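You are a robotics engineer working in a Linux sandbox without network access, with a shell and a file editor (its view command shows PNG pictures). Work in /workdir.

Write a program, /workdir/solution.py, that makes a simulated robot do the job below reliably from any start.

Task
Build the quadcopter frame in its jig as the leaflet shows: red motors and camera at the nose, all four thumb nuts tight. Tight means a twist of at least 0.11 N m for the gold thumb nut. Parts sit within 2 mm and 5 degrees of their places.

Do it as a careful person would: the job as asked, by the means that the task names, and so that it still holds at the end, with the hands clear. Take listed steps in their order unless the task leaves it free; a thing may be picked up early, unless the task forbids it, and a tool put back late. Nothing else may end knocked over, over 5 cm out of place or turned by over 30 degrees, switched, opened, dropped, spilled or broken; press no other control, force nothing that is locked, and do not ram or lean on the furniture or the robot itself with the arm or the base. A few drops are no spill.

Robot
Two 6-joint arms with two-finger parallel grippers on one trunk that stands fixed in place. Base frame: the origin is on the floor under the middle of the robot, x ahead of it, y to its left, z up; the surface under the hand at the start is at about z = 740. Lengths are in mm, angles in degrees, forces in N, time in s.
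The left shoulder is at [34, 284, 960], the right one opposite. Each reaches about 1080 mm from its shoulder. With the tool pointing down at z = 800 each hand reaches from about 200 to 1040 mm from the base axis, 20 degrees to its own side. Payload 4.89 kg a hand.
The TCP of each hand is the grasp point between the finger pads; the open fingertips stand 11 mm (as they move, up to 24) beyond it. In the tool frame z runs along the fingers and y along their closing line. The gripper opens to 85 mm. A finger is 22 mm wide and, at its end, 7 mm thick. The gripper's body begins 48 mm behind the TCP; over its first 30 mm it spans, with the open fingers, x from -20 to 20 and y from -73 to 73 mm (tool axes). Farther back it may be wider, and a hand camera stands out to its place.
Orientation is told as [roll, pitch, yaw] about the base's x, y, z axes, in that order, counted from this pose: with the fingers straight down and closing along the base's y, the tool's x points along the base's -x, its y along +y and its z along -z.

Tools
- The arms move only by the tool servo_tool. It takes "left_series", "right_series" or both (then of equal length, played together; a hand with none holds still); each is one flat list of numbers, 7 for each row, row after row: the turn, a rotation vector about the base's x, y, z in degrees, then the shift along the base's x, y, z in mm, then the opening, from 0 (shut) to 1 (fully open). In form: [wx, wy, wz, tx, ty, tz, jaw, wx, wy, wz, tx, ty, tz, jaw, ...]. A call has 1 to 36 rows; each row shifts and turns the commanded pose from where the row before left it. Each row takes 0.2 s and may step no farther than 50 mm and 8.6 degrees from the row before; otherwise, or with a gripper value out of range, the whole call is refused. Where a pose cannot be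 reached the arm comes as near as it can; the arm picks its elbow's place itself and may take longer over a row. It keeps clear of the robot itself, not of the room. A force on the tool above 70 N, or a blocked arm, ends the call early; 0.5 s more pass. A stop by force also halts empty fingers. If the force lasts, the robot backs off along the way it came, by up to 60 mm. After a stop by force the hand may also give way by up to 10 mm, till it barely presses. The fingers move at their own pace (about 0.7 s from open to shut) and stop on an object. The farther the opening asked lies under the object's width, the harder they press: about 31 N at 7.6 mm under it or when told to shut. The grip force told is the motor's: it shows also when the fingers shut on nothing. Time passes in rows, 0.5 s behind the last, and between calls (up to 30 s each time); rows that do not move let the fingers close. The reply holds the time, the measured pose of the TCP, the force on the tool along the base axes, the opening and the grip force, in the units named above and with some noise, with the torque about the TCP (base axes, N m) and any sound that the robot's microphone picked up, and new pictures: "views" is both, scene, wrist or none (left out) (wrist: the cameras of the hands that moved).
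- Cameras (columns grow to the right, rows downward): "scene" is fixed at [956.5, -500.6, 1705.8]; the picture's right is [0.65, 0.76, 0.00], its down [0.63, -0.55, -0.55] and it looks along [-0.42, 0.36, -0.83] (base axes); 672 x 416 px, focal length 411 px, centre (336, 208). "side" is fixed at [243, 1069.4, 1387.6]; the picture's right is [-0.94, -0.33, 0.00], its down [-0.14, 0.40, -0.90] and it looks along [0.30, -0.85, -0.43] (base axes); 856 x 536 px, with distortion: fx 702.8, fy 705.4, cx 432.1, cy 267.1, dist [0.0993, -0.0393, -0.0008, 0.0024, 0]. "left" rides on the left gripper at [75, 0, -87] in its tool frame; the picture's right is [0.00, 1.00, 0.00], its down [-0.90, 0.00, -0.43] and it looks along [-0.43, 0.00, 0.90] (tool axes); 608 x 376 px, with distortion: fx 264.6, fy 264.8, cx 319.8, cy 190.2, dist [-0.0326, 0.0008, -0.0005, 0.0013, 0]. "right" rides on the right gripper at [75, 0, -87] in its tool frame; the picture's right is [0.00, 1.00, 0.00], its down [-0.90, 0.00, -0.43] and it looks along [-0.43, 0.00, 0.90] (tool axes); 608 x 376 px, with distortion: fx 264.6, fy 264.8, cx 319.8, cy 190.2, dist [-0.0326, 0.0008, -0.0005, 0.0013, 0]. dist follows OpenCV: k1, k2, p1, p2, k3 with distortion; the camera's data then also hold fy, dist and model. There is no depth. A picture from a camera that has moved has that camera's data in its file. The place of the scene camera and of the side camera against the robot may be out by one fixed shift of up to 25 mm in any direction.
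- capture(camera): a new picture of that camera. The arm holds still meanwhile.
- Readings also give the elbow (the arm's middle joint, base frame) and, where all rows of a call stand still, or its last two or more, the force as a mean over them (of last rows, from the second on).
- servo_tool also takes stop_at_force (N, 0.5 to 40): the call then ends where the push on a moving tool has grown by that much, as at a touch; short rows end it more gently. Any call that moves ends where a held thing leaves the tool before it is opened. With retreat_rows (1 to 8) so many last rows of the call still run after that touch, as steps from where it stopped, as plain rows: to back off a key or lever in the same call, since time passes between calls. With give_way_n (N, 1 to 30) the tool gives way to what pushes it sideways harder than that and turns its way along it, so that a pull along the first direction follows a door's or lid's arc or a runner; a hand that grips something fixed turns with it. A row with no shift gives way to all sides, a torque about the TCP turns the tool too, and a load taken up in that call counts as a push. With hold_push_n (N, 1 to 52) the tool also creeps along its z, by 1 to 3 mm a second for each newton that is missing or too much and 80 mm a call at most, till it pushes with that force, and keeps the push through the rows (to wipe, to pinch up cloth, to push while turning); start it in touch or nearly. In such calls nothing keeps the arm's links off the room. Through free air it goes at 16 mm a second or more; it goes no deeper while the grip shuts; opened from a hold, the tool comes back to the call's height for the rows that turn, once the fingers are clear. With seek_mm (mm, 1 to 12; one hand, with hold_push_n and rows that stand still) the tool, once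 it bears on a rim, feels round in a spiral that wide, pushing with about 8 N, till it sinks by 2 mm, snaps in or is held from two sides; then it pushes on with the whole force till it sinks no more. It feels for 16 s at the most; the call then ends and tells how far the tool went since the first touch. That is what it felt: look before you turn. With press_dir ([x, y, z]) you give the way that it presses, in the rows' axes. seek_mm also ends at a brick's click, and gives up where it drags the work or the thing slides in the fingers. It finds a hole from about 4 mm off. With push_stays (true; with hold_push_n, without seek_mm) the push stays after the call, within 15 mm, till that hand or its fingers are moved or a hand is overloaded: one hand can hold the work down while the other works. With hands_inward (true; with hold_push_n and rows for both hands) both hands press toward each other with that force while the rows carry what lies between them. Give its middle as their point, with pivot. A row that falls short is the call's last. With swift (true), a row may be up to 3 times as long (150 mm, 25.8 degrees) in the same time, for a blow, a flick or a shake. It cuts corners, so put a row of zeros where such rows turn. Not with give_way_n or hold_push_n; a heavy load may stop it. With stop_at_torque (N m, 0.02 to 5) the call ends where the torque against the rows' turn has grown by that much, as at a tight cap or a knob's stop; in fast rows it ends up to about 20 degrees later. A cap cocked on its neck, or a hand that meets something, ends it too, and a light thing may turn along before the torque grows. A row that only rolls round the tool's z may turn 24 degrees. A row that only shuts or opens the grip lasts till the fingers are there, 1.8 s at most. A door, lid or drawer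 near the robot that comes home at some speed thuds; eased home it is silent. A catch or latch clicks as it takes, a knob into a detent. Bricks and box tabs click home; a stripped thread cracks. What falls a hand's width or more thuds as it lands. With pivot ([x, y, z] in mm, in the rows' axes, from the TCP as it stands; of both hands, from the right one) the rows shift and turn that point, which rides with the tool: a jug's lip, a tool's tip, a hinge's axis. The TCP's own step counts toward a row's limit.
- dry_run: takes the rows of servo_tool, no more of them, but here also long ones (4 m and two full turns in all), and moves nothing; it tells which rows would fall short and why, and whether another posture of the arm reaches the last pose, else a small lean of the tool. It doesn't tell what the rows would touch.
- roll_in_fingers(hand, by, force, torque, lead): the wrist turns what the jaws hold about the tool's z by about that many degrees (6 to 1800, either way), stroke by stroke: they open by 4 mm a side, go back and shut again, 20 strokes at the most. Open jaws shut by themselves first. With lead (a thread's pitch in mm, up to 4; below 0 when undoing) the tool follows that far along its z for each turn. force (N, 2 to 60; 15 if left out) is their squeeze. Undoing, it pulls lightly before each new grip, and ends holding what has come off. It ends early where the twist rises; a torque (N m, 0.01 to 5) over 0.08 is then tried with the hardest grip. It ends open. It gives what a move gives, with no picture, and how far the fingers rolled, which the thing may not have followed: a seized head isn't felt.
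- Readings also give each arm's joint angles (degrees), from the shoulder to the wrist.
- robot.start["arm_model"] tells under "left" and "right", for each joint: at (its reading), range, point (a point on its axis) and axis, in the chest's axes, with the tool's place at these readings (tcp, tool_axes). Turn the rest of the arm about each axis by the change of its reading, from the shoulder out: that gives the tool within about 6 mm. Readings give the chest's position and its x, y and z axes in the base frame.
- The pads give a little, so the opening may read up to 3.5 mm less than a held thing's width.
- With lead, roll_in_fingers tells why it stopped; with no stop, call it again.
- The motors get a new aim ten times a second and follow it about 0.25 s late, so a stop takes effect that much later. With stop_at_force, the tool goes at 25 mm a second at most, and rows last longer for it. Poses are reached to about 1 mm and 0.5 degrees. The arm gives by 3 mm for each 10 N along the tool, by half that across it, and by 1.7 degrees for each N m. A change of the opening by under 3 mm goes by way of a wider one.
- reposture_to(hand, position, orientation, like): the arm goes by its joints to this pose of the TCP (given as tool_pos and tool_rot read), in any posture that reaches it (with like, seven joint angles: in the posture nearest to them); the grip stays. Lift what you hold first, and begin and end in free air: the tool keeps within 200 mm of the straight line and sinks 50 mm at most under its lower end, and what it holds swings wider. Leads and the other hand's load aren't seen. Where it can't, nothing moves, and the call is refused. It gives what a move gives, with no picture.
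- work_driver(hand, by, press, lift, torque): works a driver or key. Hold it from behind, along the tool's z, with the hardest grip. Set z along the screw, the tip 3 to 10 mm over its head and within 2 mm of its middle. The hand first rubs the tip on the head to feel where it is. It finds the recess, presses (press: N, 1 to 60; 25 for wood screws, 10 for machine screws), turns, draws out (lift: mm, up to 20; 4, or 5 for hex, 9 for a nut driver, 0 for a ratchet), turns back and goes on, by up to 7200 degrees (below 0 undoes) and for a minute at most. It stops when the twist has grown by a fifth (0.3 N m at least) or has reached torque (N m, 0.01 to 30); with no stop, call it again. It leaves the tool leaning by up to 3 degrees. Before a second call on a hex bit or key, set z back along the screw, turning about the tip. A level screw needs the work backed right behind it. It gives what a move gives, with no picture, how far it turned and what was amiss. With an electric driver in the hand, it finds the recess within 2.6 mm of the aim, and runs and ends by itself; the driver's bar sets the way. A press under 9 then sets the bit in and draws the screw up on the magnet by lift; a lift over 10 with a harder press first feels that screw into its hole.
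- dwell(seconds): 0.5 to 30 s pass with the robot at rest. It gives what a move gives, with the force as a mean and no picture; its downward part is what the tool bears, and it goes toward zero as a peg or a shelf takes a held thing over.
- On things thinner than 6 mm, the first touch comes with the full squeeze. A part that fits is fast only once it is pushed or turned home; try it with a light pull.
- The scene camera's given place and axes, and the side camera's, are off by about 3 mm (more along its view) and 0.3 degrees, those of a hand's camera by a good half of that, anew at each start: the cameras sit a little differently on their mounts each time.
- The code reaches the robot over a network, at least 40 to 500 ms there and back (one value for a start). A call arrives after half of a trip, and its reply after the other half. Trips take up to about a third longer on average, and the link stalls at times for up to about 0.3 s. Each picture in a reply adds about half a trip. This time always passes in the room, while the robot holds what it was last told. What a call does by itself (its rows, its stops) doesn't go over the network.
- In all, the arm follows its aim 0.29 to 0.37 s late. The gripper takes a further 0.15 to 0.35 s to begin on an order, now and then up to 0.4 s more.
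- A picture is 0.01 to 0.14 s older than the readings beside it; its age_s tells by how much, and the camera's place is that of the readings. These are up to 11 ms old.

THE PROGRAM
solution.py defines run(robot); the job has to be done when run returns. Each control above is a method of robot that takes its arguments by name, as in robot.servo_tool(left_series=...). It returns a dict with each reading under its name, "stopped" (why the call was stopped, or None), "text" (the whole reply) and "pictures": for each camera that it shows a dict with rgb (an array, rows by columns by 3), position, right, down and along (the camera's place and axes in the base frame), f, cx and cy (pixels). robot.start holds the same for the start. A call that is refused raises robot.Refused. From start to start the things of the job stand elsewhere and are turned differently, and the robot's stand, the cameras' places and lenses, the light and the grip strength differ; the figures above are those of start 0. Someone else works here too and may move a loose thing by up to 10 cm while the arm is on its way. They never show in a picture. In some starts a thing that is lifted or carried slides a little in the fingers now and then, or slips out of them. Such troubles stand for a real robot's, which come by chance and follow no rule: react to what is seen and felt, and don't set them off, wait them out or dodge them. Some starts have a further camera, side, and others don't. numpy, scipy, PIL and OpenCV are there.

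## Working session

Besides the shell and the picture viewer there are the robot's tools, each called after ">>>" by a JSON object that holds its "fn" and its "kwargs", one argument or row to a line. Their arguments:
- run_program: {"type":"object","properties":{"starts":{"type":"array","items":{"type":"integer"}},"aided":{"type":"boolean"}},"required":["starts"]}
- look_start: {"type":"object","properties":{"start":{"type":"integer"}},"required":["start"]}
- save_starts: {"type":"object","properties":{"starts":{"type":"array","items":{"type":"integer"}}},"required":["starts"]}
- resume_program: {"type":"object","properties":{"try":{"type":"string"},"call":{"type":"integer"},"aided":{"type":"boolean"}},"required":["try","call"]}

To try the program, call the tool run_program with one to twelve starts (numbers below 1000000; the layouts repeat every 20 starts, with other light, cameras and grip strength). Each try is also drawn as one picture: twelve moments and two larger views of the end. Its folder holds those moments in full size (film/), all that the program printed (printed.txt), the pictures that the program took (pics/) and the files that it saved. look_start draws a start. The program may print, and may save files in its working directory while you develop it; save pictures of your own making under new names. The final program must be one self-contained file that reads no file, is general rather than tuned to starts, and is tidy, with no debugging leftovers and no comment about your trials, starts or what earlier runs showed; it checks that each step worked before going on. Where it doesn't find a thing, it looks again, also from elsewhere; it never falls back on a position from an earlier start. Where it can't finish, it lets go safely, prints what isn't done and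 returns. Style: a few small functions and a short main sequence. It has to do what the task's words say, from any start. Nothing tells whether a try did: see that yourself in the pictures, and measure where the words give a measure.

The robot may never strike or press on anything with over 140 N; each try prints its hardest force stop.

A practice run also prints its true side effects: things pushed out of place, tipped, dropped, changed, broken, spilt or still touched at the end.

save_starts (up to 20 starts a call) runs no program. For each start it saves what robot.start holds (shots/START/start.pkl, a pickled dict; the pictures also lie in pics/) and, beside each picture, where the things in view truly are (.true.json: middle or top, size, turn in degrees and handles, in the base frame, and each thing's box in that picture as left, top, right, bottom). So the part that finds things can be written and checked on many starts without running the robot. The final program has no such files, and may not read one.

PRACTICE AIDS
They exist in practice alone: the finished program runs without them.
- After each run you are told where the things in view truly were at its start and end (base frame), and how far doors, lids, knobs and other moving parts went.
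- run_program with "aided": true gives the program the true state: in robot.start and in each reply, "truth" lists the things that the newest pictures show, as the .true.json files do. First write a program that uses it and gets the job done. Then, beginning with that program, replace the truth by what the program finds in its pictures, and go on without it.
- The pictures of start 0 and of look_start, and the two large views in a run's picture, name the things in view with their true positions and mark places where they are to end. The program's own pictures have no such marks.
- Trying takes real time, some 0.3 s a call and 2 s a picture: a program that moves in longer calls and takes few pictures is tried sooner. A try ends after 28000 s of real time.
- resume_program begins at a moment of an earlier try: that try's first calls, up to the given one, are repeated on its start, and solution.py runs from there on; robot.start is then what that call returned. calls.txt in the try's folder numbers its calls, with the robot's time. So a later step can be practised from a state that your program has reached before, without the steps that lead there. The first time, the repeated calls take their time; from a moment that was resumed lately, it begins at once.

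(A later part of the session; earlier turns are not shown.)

```bash
cd /workdir && wc -l src/* && cat mk.sh lg.sh lc.sh ed.py && cat src/a_geometry.py src/b_vision.py
```

```text
  203 src/a_geometry.py
  168 src/b_vision.py
  147 src/c_search.py
  115 src/d_hand.py
  184 src/e_bench.py
  193 src/f_work.py
   37 src/z_debug.py
 1047 total
#!/bin/bash
cd /workdir; cat src/[a-y]_*.py $@ src/z_debug.py > solution.py
#!/bin/bash
# lg.sh run : the capitalised log lines
grep -v '^  #' /workdir/runs/$1/log.txt | sed 's/np.float64//g; s/  */ /g' | cut -c1-${2:-200}
#!/bin/bash
# lc.sh run from to : the calls
awk -v a=$2 -v b=$3 '/^  #/{n=substr($1,2)+0} n>=a&&n<=b' /workdir/runs/$1/log.txt | sed "s/np.float64//g; s/  */ /g; s/'stop_at_force': //; s/, / /g; s/ servo//" | cut -c1-${4:-190}
def sub(path,*pairs):
    p='/workdir/src/'+path; s=open(p).read()
    for a,b in zip(pairs[::2],pairs[1::2]):
        assert s.count(a)==1,(path,a,s.count(a))
        s=s.replace(a,b)
    open(p,'w').write(s)
def between(path,a,b,new):
    p='/workdir/src/'+path; s=open(p).read(); i=s.index(a); j=s.index(b,i+1) if b else len(s)
    open(p,'w').write(s[:i]+new+s[j:])
"""Builds the quadcopter frame in its jig, in the leaflet's order.

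Each hand camera is calibrated on the jig. Parts are found by their colours and measured by
fitting their outlines to a picture's edges: on the table, in the fingers and on the frame.
Lengths are in mm, angles in degrees, forces in N; a pose is a 4 x 4 matrix.
"""
from dataclasses import dataclass
from functools import cached_property

import cv2
import numpy as np
from numpy.linalg import inv, norm
from scipy.optimize import least_squares
from scipy.spatial.transform import Rotation


class Trouble(Exception):
    """A step that could not be done."""


class Lost(Trouble):
    """A part that is nowhere to be seen."""


# ---------------------------------------------------------------- poses

def pose(shift=(0, 0, 0), turn=(0, 0, 0)):
    result = np.eye(4)
    result[:3, :3] = Rotation.from_rotvec(turn, degrees=True).as_matrix()
    result[:3, 3] = shift
    return result


def flat(x=0.0, y=0.0, z=0.0, yaw=0.0):
    return pose((x, y, z), (0, 0, yaw))


def apply(frame, points):
    return np.asarray(points, float) @ frame[:3, :3].T + frame[:3, 3]


def turn_of(frame):
    return Rotation.from_matrix(frame[:3, :3]).as_rotvec(degrees=True)


def yaw_of(frame):
    return np.degrees(np.arctan2(frame[1, 0], frame[0, 0]))


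def tilt_of(frame):
    return np.degrees(np.arccos(np.clip(frame[2, 2], -1, 1)))


def at_height(frame, z):
    return flat(z=z - frame[2, 3]) @ frame


def blend(one, other, share):
    """A pose between two that are turned much alike."""
    mixed = one + share * (other - one)
    return pose(mixed[:3, 3], turn_of(mixed))


def apart(one, other):
    """The level distance between two poses."""
    return norm(one[:2, 3] - other[:2, 3])


def wrap(angle):
    return (angle + 180) % 360 - 180


def unit(vectors):
    return vectors / (norm(vectors, axis=-1, keepdims=True) + 1e-9)


# ---------------------------------------------------------------- shapes

def polygon(corners, rounding=0.3):
    """An anticlockwise outline with rounded corners."""
    corners = np.array(corners, float)
    before = corners + rounding * unit(np.roll(corners, 1, 0) - corners)
    after = corners + rounding * unit(np.roll(corners, -1, 0) - corners)
    t = np.linspace(0, 1, 7)[:, None, None]
    curves = (1 - t) ** 2 * before + 2 * t * (1 - t) * corners + t ** 2 * after
    return curves.transpose(1, 0, 2).reshape(-1, 2)


def mirrored(upper, rounding=0.3):
    """An outline given by its half at y > 0, in the order of rising x."""
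    return polygon([(x, -y) for x, y in upper] + upper[::-1], rounding)


def oblong(x0, x1, half_width, rounding=0.3, y=0.0):
    return mirrored([(x0, half_width), (x1, half_width)], rounding) + (0, y)


def disc(x, y, radius):
    angles = np.linspace(0, 2 * np.pi, 36, endpoint=False)
    return np.c_[x + radius * np.cos(angles), y + radius * np.sin(angles)]


@dataclass
class Prism:
    """An upright piece of a shape, or a hole in it. Its rim is sampled every `step` mm."""
    outline: np.ndarray
    bottom: float
    top: float
    step: float = 1.5
    hole: bool = False

    def rim(self):
        """Rows of x, y, the normal toward the air, bottom and top."""
        ring = np.vstack([self.outline, self.outline[:1]])
        run = np.r_[0, np.cumsum(norm(np.diff(ring, axis=0), axis=1))]
        stations = np.linspace(0, run[-1], int(run[-1] / self.step), endpoint=False)
        behind, here, ahead = (
            np.stack([np.interp((stations + lead) % run[-1], run, axis) for axis in ring.T], 1)
            for lead in (-0.4, 0, 0.4))
        normals = unit(ahead - behind)[:, ::-1] * ((-1, 1) if self.hole else (1, -1))
        return np.c_[here, normals, np.tile((self.bottom, self.top), (len(here), 1))]


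class Shape:
    """A rigid thing made of prisms, listed from the bottom up."""
    CELLS_PER_MM = 4

    def __init__(self, *prisms):
        self.rims = np.vstack([prism.rim() for prism in prisms])
        corners = np.vstack([prism.outline for prism in prisms])
        self.corner = corners.min(0) - 1
        size = ((corners.max(0) + 1 - self.corner) * self.CELLS_PER_MM).astype(int)
        self.tops = np.full(size[::-1], -1e3, np.float32)
        for prism in prisms:
            cells = np.round((prism.outline - self.corner) * self.CELLS_PER_MM).astype(np.int32)
            cv2.fillPoly(self.tops, [cells], -1e3 if prism.hole else prism.top)

    def top_at(self, points):
        cells = np.round((points[..., :2] - self.corner) * self.CELLS_PER_MM).astype(int)
        cells = np.clip(cells, 0, np.array(self.tops.shape[::-1]) - 1)
        return self.tops[cells[..., 1], cells[..., 0]]

    def points(self, where):
        """The upper rims' points when the shape has that pose."""
        return apply(where, self.rims[:, [0, 1, 5]])

    def edges(self, eye):
        """Points and directions of the edges seen from the point `eye`."""
        place, normal, bottom, top = np.split(self.rims, [2, 4, 5], axis=1)
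        upper, lower = np.c_[place, top], np.c_[place, bottom]
        facing = ((eye[:2] - place) * normal).sum(1) > 0
        wall_seen = facing & (norm(unit(upper - eye) - unit(lower - eye), axis=1) > 0.025)
        points = np.vstack([upper[~facing | wall_seen], lower[facing]])
        normal = np.vstack([normal[~facing | wall_seen], normal[facing]])
        beside = points + np.c_[0.5 * normal, np.full(len(points), 0.2)]
        rays = beside[:, None] + unit(eye - beside)[:, None] * np.arange(0, 45, 1.5)[:, None]
        seen = (self.top_at(rays) < rays[..., 2]).all(1)
        return points[seen], np.c_[-normal[:, 1], normal[:, 0], np.zeros(len(points))][seen]


CORNERS = [(1, 1), (1, -1), (-1, 1), (-1, -1)]
STUDS = [(38 * sx, 20 * sy) for sx, sy in CORNERS]


def holes(places, bottom, top, radius=2.4):
    return [Prism(disc(x, y, radius), bottom, top, 1.0, hole=True) for x, y in places]


# The jig's frame lies on the table under its middle, with x toward the tail.
JIG = Shape(
    Prism(oblong(-137, 137, 137), 0, 10, 12),
    Prism(oblong(-72, 72, 35), 10, 20, np.inf),
    Prism(mirrored([(-63.5, 7), (-54.8, 40.2), (-44, 43), (-22.4, 25),
                    (22.4, 25), (44, 43), (54.8, 40.2), (63.5, 7)], 5), 20, 22.5, 3),
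    Prism(polygon([(-60.5, 0), (-50.9, -12.3), (-50.9, 12.3)]), 23, 23),
    *[Prism(disc(107.45 * sx, 102.6 * sy, 14.9), 10, 22.5, 3) for sx, sy in CORNERS],
    *[Prism(oblong(x - 4.9, x + 4.9, 10.9), 20, 26.3, 2) for x in (-67.4, 67.4)],
    *[Prism(oblong(-12.9, 12.9, 4.9, y=y), 20, 26.3, 2) for y in (-30.35, 30.35)])
ARM = Shape(
    Prism(mirrored([(-8.7, 8), (25.5, 8), (36, 6.5), (86, 6.5), (102.5, 17), (122, 17), (132, 7)],
                   4), 0, 5.7),
    *holes([(0, 0), (17, 0)], 0, 5.7),
    Prism(oblong(39.3, 47, 4.9, 1), 6, 9.5, 1.0),
    Prism(oblong(66.5, 78, 6.5), 6, 7.5, np.inf),
    Prism(disc(112.8, 0, 16.6), 8, 25.8, 3))
STACK = Shape(
    Prism(mirrored([(-47, 27), (-26.2, 27), (-18, 22.4), (18, 22.4), (26.2, 27), (47, 27)], 4), 0, 2),
    *holes(STUDS, 0, 2),
    Prism(oblong(-19.8, 19.8, 19.8, 4), 18.5, 19.5),
    *[Prism(oblong(x - 2.3, x + 2.3, 4.9), 19.5, 22.7) for x in (-16, 16)])
DECK = Shape(
    Prism(oblong(-46.9, 46.9, 26.9, 6), 0, 2.2),
    *holes(STUDS, 0, 2.2),
    Prism(oblong(-25, 25, 15), 2.2, 3.7))
MOUNT_BAR = [Prism(oblong(-7.9, 7.9, 26.8, 6.8), 0.5, 25.5), *holes([(0, 20), (0, -20)], 0, 25.5)]
CAMERA_MOUNT = Shape(
    Prism(oblong(20, 28, 6), 7, 17, np.inf), Prism(oblong(6, 21, 12, 1.5), 0.7, 23.2), *MOUNT_BAR)
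TAIL_MOUNT = Shape(
    Prism(oblong(6, 32, 13.2, 2), 2, 19.5), Prism(oblong(12.5, 29.7, 8.5), 19.5, 24.4), *MOUNT_BAR)
NUT = Shape(Prism(disc(0, 0, 7.25), 1, 11.6, 1.0), *holes([(0, 0)], 0, 11.6, 2.2))
# The leaflet leans back from the middle of its front edge; it is taken as a solid wedge.
LEAFLET_WIDTH = 420.0
LEAFLET = Shape(*[Prism(oblong(x, 193, LEAFLET_WIDTH / 2), 0, 2 * x, 10) for x in range(0, 136, 5)])


# ---------------------------------------------------------------- measuring in pictures

OPPONENT_COLOURS = np.array([[0.33, 0.34, 0.33], [0.7, -0.7, 0], [0.45, 0.45, -0.9]], np.float32)
MAT_TINT = -0.18 - 0.1j


def tip_depth(opening):
    """How far the fingertips reach beyond the TCP: they swing on their links."""
    return np.sqrt(57.1 ** 2 - (opening / 2 - 4.9) ** 2) - 32.7


def gripper_boxes(opening):
    """The gripper as boxes (low corner, high corner) in the hand's frame, z upward."""
    half, tip = opening / 2, -tip_depth(opening)
    side = [((-12, half - 0.5, tip - 0.5), (12, half + 9, tip + 40)),
            ((-9, half + 7, tip + 7), (9, half + 17, tip + 40)),
            ((-21, half - 3, tip + 34), (21, half + 36, 60)),
            ((-21, half - 22, tip + 45), (21, half + 36, 60))]
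    other_side = [((a[0], -b[1], a[2]), (b[0], -a[1], b[2])) for a, b in side]
    return np.array(side + other_side + [((-32, -45, 44), (32, 45, 80))])


def sample(image, pixels):
    """The image's values at a 2-D array of pixels."""
    pixels = pixels.astype(np.float32)
    return cv2.remap(image, pixels[..., 0], pixels[..., 1], cv2.INTER_CUBIC,
                     borderMode=cv2.BORDER_REPLICATE)


def tints_of(rgb):
    """Colours as complex numbers that don't change with brightness; the angle is the hue."""
    red, green, blue = np.moveaxis(np.log(cv2.GaussianBlur(rgb + 6.0, (0, 0), 0.7)), -1, 0)
    return red - green + 1j * (green - blue)


def colour_cast(rgb):
    """The tint that grey has in this picture, judged by the blue mat."""
    tints = tints_of(rgb)[rgb[..., 1] > 90]
    warmth = tints.real + tints.imag
    mat = tints[warmth < np.percentile(warmth, 15) + 0.1]
    return complex(np.median(mat.real), np.median(mat.imag)) - MAT_TINT


class View:
    """A hand camera's picture, with the hand's pose and opening and the camera's pose on it."""

    def __init__(self, picture, hand, eye, opening, cast):
        self.rgb, self.hand, self.eye, self.opening = picture["rgb"], hand, eye, opening
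        self.focal = np.array([picture["f"], picture.get("fy", picture["f"])])
        self.centre = np.array([picture["cx"], picture["cy"]])
        self.dist = picture.get("dist", np.zeros(5))
        self.opponent = cv2.GaussianBlur(self.rgb @ OPPONENT_COLOURS.T, (0, 0), 0.7)
        self.tints = tints_of(self.rgb) - cast

    @property
    def camera(self):
        return self.hand @ self.eye

    def distort(self, ideal):
        k1, k2, p1, p2, k3 = self.dist
        x, y = ideal[..., 0], ideal[..., 1]
        r = x * x + y * y
        gain = 1 + r * (k1 + r * (k2 + r * k3))
        return np.stack([x * gain + 2 * p1 * x * y + p2 * (r + 2 * x * x),
                         y * gain + 2 * p2 * x * y + p1 * (r + 2 * y * y)], -1)

    def pixels(self, points):
        local = apply(inv(self.camera), points)
        ideal = np.clip(local[..., :2] / np.maximum(local[..., 2:], 1), -2, 2)
        return self.distort(ideal) * self.focal + self.centre

    def on_level(self, pixels, z):
        """Where the pixels' rays meet the height z."""
        ideal = seen = (np.asarray(pixels, float) - self.centre) / self.focal
        for _ in range(6):
            ideal = ideal + seen - self.distort(ideal)
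        rays = ideal @ self.camera[:3, :2].T + self.camera[:3, 2]
        return self.camera[:3, 3] + rays * (z - self.camera[2, 3]) / np.minimum(rays[..., 2:], -0.05)

    def shows(self, points):
        """Which points lie inside the picture and not behind the gripper."""
        pixels = self.pixels(points)
        inside = ((pixels > 3) & (pixels < np.array(self.rgb.shape[1::-1]) - 4)).all(-1)
        rays = apply(inv(self.hand), points) - self.eye[:3, 3] + 1e-9
        for box in gripper_boxes(self.opening):
            cuts = (box - self.eye[:3, 3]) / rays[..., None, :]
            inside &= np.maximum(cuts.min(-2).max(-1), 0) >= np.minimum(cuts.max(-2).min(-1), 1)
        return inside

    @cached_property
    def open(self):
        """1 for the pixels that look past the gripper, else 0."""
        rows, columns = self.rgb.shape[:2]
        coarse = np.mgrid[1.5:columns:4, 1.5:rows:4].T
        past = self.shows(self.on_level(coarse, self.camera[2, 3] - 300))
        return cv2.resize(past.astype(np.float32), (columns, rows), interpolation=cv2.INTER_NEAREST)

    @cached_property
    def edge_field(self):
        """Each pixel's edge as a vector: up to 1 long, at twice the angle of the edge's normal."""
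        slope = cv2.Sobel(self.opponent, -1, 1, 0) + 1j * cv2.Sobel(self.opponent, -1, 0, 1)
        field = ((slope / 8) ** 2).sum(-1)
        field *= self.open / (np.abs(field) + 30)
        return np.dstack([field.real, field.imag])

    def outline(self, shape, where):
        """The shape's visible edge points, their pixels, and the edges' normals in the picture."""
        points, along = shape.edges((inv(where) @ self.camera)[:3, 3])
        shown = self.shows(apply(where, points))
        points, along = points[shown], along[shown]
        pixels = self.pixels(apply(where, points))
        ahead = self.pixels(apply(where, points + 0.1 * along))
        return points, pixels, unit(ahead - pixels)[:, ::-1] * (1, -1)

    def edges_near(self, pixels, normals, reach):
        """The distance along each normal to the likeliest edge in reach; NaN where there is none."""
        if not len(pixels):
            return np.zeros(0)
        steps = np.arange(-reach - 1, reach + 1.1, 0.5)
        profiles = sample(self.opponent, pixels[:, None] + normals[:, None] * steps[:, None])
        slope = norm(profiles[:, 2:] - profiles[:, :-2], axis=-1)
        before, here, after = slope[:, :-2], slope[:, 1:-1], slope[:, 2:]
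        steps = steps[2:-2]
        peak = (here >= before) & (here > after) & (here > 2.5 + 0.025 * profiles[:, 2:-2, 0])
        best = np.arange(len(pixels)), (peak * here * np.exp(-0.7 * (steps / reach) ** 2)).argmax(1)
        fine = 0.25 * (before - after) / np.minimum(before - 2 * here + after, -1e-6)
        return np.where(peak[best], steps[best[1]] + fine[best], np.nan)

    def support(self, shape, where):
        """The share of the shape's visible outline that lies on edges."""
        _, pixels, normals = self.outline(shape, where)
        return np.sum(np.abs(self.edges_near(pixels, normals, 2)) < 1) / max(len(pixels), 30)


def fit_edges(views, shape, place, spread, reaches):
    """The values for which place(values) lays the shape on the views' edges.

    Each value is expected within about its `spread` of zero.
    """
    spread = np.array(spread, float)
    scaled = np.zeros(len(spread))
    for reach in reaches:
        where, matches = place(scaled * spread), []
        for view in views:
            points, pixels, normals = view.outline(shape, where)
            offsets = view.edges_near(pixels, normals, reach)
            found = np.isfinite(offsets)
            targets = pixels + normals * offsets[:, None]
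            matches.append((view, points[found], targets[found], normals[found]))

        def misfit(trial):
            moved = place(trial * spread)
            errors = np.concatenate([((view.pixels(apply(moved, points)) - targets) * normals).sum(1)
                                     for view, points, targets, normals in matches])
            softened = np.sign(errors) * np.sqrt(np.log1p((4 * errors / reach) ** 2)) * reach / 4
            return np.r_[softened, trial]

        scaled = least_squares(misfit, scaled, method="lm", ftol=1e-4).x
    return scaled * spread


def measure(view, shape, guess, spread, reaches=(5, 3, 2, 2)):
    """Refines a shape's pose, free by `spread`: shifts and turns about its own axes."""
    def place(values):
        return guess @ pose(values[:3], values[3:])
    return place(fit_edges([view], shape, place, spread, reaches))
```

```bash
cd /workdir && cat src/c_search.py src/d_hand.py
```

```text
# ---------------------------------------------------------------- searching in pictures

TABLE = 740.0
LYING = (5, 5, 0.02, 0.02, 0.02, 5)


@dataclass
class Colour:
    """A range of hues and of their strength."""
    hues: tuple
    least: float
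    most: float = np.inf

    def mask(self, view):
        low, high = self.hues
        hue, strength = np.angle(view.tints, deg=True), np.abs(view.tints)
        inside = ((hue - low) % 360 <= high - low) & (self.least <= strength) & (strength < self.most)
        return (inside & (view.opponent[..., 0] > 25)) * view.open


RED, ORANGE, GOLD = Colour((-25, 20), 0.25), Colour((30, 62), 0.55), Colour((64, 105), 0.2)
GREEN, BLUE = Colour((110, 170), 0.15), Colour((212, 255), 0.3)
WOOD, GREY = Colour((42, 70), 0.22, 0.65), Colour((0, 360), 0, 0.1)


@dataclass(eq=False)
class Kind:
    """A sort of part. Its mark is a round patch of colour; `turns` leave its shape the same."""
    name: str
    shape: Shape
    colour: Colour
    mark: tuple
    mark_radius: float
    width: float
    grips: list
    turns: tuple = (0,)


def grips(width, tips, yaws, x=0.0):
    """Poses of the hand in a part's frame, with the fingertips at the height `tips`."""
    return [flat(x, 0, tips + tip_depth(width), yaw) for yaw in yaws]


ANY_TURN = tuple(range(0, 360, 15))
RED_ARM = Kind("red motor arm", ARM, RED, (113, 0, 18), 18, 13, grips(13, 1, [0], 58))
BLUE_ARM = Kind("blue motor arm", ARM, BLUE, (113, 0, 18), 18, 13, grips(13, 1, [0], 58))
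FLIGHT_STACK = Kind("flight stack", STACK, GREEN, (0, 0, 19), 21, 40, grips(40, 5, [0, 180]), (0, 180))
CAMERA = Kind("camera mount", CAMERA_MOUNT, GREEN, (4, 0, 14), 22, 54, grips(54, 11, [0, 180]))
TAIL = Kind("tail mount", TAIL_MOUNT, ORANGE, (6, 0, 14), 24, 54, grips(54, 11, [0, 180]))
TOP_DECK = Kind("top deck", DECK, GREY, (0, 0, 3), 32, 54, grips(54, -6, [0, 180]), (0, 180))
THUMB_NUT = Kind("thumb nut", NUT, GOLD, (0, 0, 7), 8, 15, grips(15, 3.5, ANY_TURN), ANY_TURN)
KINDS = [RED_ARM, BLUE_ARM, FLIGHT_STACK, CAMERA, TAIL, TOP_DECK, THUMB_NUT]


def patches(view, colour, radius, z):
    """The middles of the patches of about that radius at the height z."""
    reach = 1.4 * (view.camera[2, 3] - z)
    x, y = np.mgrid[-reach:reach:radius / 4, -reach:reach:radius / 4]
    grid = np.dstack([x + view.camera[0, 3], y + view.camera[1, 3], np.full_like(x, z)])
    coloured = sample(colour.mask(view), view.pixels(grid))
    answer = cv2.GaussianBlur(coloured, (0, 0), 2.4) - cv2.GaussianBlur(coloured, (0, 0), 5.5)
    return grid[(answer > 0.18) & (answer == cv2.dilate(answer, np.ones((11, 11))))]


def largest_patch(view, colour, z, low, high):
    """The corners of a colour's largest patch at the height z, between two corners of an area."""
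    rows, columns = view.rgb.shape[:2]
    points = view.on_level(np.mgrid[:columns, :rows].T, z)[..., :2].astype(np.float32)
    mask = (colour.mask(view) * ((low < points) & (points < high)).all(-1)).astype(np.uint8)
    for operation in (cv2.MORPH_CLOSE, cv2.MORPH_OPEN):
        mask = cv2.morphologyEx(mask, operation, np.ones((3, 3)))
    contours, _ = cv2.findContours(mask, cv2.RETR_EXTERNAL, cv2.CHAIN_APPROX_NONE)
    outlines = [points[contour[:, 0, 1], contour[:, 0, 0]] for contour in contours]
    largest = max(outlines, key=cv2.contourArea, default=points[0, :1])
    return cv2.approxPolyDP(cv2.convexHull(largest), 6, True)[:, 0]


def likely_poses(view, kind, spot):
    """The few level poses, with the part's mark near the spot, that suit the edges best."""
    rims = kind.shape.rims[::len(kind.shape.rims) // 150 + 1]
    points, along = rims[:, [0, 1, 5]] - kind.mark, rims[:, [3, 2, 4]] * (-1, 1, 0)
    yaws = np.arange(0, 360 / len(kind.turns), 200 / norm(points[:, :2], axis=1).max())
    reach = 0.4 * kind.mark_radius * view.focal[0] / norm(spot - view.camera[:3, 3])
    shifts = np.mgrid[-reach:reach:11j, -reach:reach:11j].reshape(2, -1).T
    scores = np.zeros((len(yaws), len(shifts)))
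    for score, yaw in zip(scores, yaws):
        pixels = view.pixels(apply(flat(*spot, yaw), points))
        ahead = unit(view.pixels(apply(flat(*spot, yaw), points + along)) - pixels) @ (1, -1j)
        score[:] = -(sample(view.edge_field, pixels + shifts[:, None]) @ (1, 1j) @ ahead ** 2).real
    best = scores.max(1)
    peaks = np.flatnonzero((best >= np.roll(best, 1)) & (best >= np.roll(best, -1)))
    for turn in peaks[np.argsort(-best[peaks])][:3]:
        if best[turn] > max(0.7 * best.max(), 0.2 * len(points)):
            moved = view.on_level(view.pixels(spot) + shifts[scores[turn].argmax()], spot[2])
            yield flat(*moved, yaws[turn]) @ pose(np.negative(kind.mark))


@dataclass(eq=False)
class Part:
    """A part as it was seen: its pose, and the share of its outline that the edges bore out."""
    kind: Kind
    where: np.ndarray
    support: float = 1.0

    def points(self):
        return self.kind.shape.points(self.where)

    def mark(self):
        return apply(self.where, self.kind.mark)


def best_fit(view, kind, guesses, spread=LYING):
    """The part as measured from the guess that turns out best."""
    best = Part(kind, np.eye(4), -1.0)
    if kind is THUMB_NUT:
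        spread = (*spread[:5], 0.01)
    for guess in guesses:
        where = measure(view, kind.shape, guess, spread)
        support = view.support(kind.shape, where)
        if support > best.support + 0.02:
            best = Part(kind, where, support)
        if support > 0.88:
            break
    return best


def jig_in(view, board):
    """The jig's pose, given its board's corners; None unless its edges and red arrow are there."""
    (x, y), _, yaw = cv2.minAreaRect(board)
    for quarter in range(0, 360, 90):
        where = measure(view, JIG, flat(x, y, TABLE, yaw + quarter), (9, 9, 5, 0.3, 0.3, 5))
        arrow = sample(RED.mask(view), view.pixels(apply(where, [[(-54, -3, 23), (-54, 3, 23)]])))
        if view.support(JIG, where) > 0.65 and arrow.max() > 0.5:
            return flat(*where[:3, 3], yaw_of(where))
    return None


def leaflet_in(view, jig):
    """The middle of the leaflet's front edge, x pointing to its back; None if it isn't seen."""
    corners = largest_patch(view, GREY, jig[2, 3], jig[:2, 3] + (140, -480), jig[:2, 3] + (400, 480))
    for one, other in zip(corners, np.roll(corners, -1, 0)):
        dx, dy = other - one
        if dy < 0 and abs(np.hypot(dx, dy) - LEAFLET_WIDTH) < 25:
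            return flat(*(one + other) / 2, jig[2, 3], np.degrees(np.arctan2(dx, -dy)))
    return None


# ---------------------------------------------------------------- the hands

FULL_OPENING = 85.0
MOST_ROWS = 36
UPPER_HAND = np.array([((-40, -24, 70), (40, 24, 300)), ((-24, -40, 70), (24, 40, 300)),
                       ((-20, -64, 55), (20, 64, 100)), ((-102, -24, 82), (56, 24, 135))])


def camera_pose(picture):
    axes = np.array([picture["right"], picture["down"], picture["along"]]).T
    return pose(picture["position"], turn_of(axes))


def nearest_on(poses, reached):
    """The pose on the way through `poses` that is most like `reached`."""
    between = [blend(a, b, t) for a, b in zip(poses, poses[1:]) for t in np.linspace(0, 1, 21)]
    return min(between, key=lambda one: norm((one - reached) * (50, 50, 50, 1)))


def clearance(where, opening, points):
    """How far the points lie outside a hand with that pose and opening."""
    boxes = np.vstack([gripper_boxes(opening), UPPER_HAND])
    local = apply(inv(where), points)[:, None]
    return np.maximum(boxes[:, 0] - local, local - boxes[:, 1]).max(-1).min()


class Hand:
    """One arm. The hand's frame lies at the TCP, z upward, x away from its camera."""

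    def __init__(self, robot, name):
        self.robot, self.name, self.side = robot, name, 1 if name == "left" else -1
        model = robot.start["arm_model"][name]
        self.base = np.add(model["point"][0], robot.start["chest position"])
        self.crank = abs(np.dot(np.subtract(model["tcp"], model["point"][0]), model["axis"][1]))
        self.wrist_limit = model["range"][-1][1] - 1
        self.read(robot.start)
        self.aim, self.jaw = self.pose, FULL_OPENING
        self.jig = self.load = None
        self.eye = self.told_eye = inv(self.pose) @ camera_pose(robot.start["pictures"][name])
        self.cast = colour_cast(robot.start["pictures"][name]["rgb"])

    def read(self, reply):
        turn = Rotation.from_euler("xyz", reply[self.name + "_tool_rot"], degrees=True)
        self.pose = pose(reply[self.name + "_tool_pos"], turn.as_rotvec(degrees=True))
        self.force = np.array(reply[self.name + "_ft_force"])
        self.opening = reply[self.name + "_width"]
        self.stopped = reply["stopped"]

    def look(self):
        picture = self.robot.capture(camera=self.name)["pictures"][self.name]
        hand = camera_pose(picture) @ inv(self.told_eye)
        hand[:3, 3] = self.pose[:3, 3]
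        return View(picture, hand, self.eye, self.opening, self.cast)

    def heading(self, where):
        """The hand's yaw at that place when the wrist is at the middle of its range."""
        x, y = where[:2, 3] - self.base[:2]
        return np.degrees(np.arctan2(y, x) + self.side * np.arcsin(self.crank / np.hypot(x, y)))

    def wrist(self, where):
        return wrap(yaw_of(where) - self.heading(where))

    def path(self, start, goal, step=30.0, eased=True, least=1):
        """Poses along the straight way to the goal, turning the way that the wrist allows."""
        ends = []
        for end in (start, goal):
            yaw = self.heading(end) + self.wrist(end)
            ends.append(np.r_[end[:3, 3], yaw, turn_of(flat(yaw=-yaw) @ end)])
        change = ends[1] - ends[0]
        count = max(int(max(norm(change[:3]) / step, norm(change[3:]) / 8)) + 1, least)
        pace = np.convolve(np.ones(count), np.ones(3 if eased else 1))
        stages = ends[0] + np.outer(np.cumsum(pace) / pace.sum(), change)
        return [flat(*stage[:4]) @ pose(turn=stage[4:]) for stage in stages]

    def play(self, poses, **options):
        """Follows the poses; False if the move was stopped."""
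        for first in range(0, len(poses), MOST_ROWS):
            rows, aim = [], self.aim
            for goal in poses[first:first + MOST_ROWS]:
                rows += [*turn_of(goal @ inv(aim)), *(goal - aim)[:3, 3], self.jaw / FULL_OPENING]
                aim = goal
            series = {self.name + "_series": [float(value) for value in rows]}
            self.read(self.robot.servo_tool(**series, **options))
            if self.stopped:
                self.aim = nearest_on([self.aim] + poses[first:first + MOST_ROWS], self.pose)
                return False
            self.aim = aim
        return True

    def go(self, *goals, step=30.0):
        """Moves through free air."""
        legs = [(a, b) for a, b in zip((self.aim,) + goals, goals) if not np.allclose(a, b, atol=0.01)]
        if not self.play([stage for a, b in legs for stage in self.path(a, b, step)]):
            raise Trouble(f"the {self.name} hand was stopped: {self.stopped}")

    def ease(self, goal):
        """Comes slowly and exactly to the goal, learning how far the arm stands from its aim."""
        for stages_left in (3, 2, 1, 1, 1, 1):
            way = self.path(self.aim, goal, 1.5, eased=False, least=4 * stages_left)
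            if not self.play(way[:len(way) // stages_left], stop_at_force=6):
                raise Trouble(f"the {self.name} hand touched something")
            error = norm((self.pose - self.aim)[:2, 3])
            self.aim = blend(self.aim, self.pose, 0.85 if error > 1.2 else 0.45)
            if stages_left == 1 and error < 0.8:
                break

    def creep(self, goal, step, force):
        """Moves evenly till the goal (True) or a touch (False)."""
        return self.play(self.path(self.aim, goal, step, eased=False), stop_at_force=force)

    def set_jaw(self, opening):
        self.jaw = opening
        self.play([self.aim])
```

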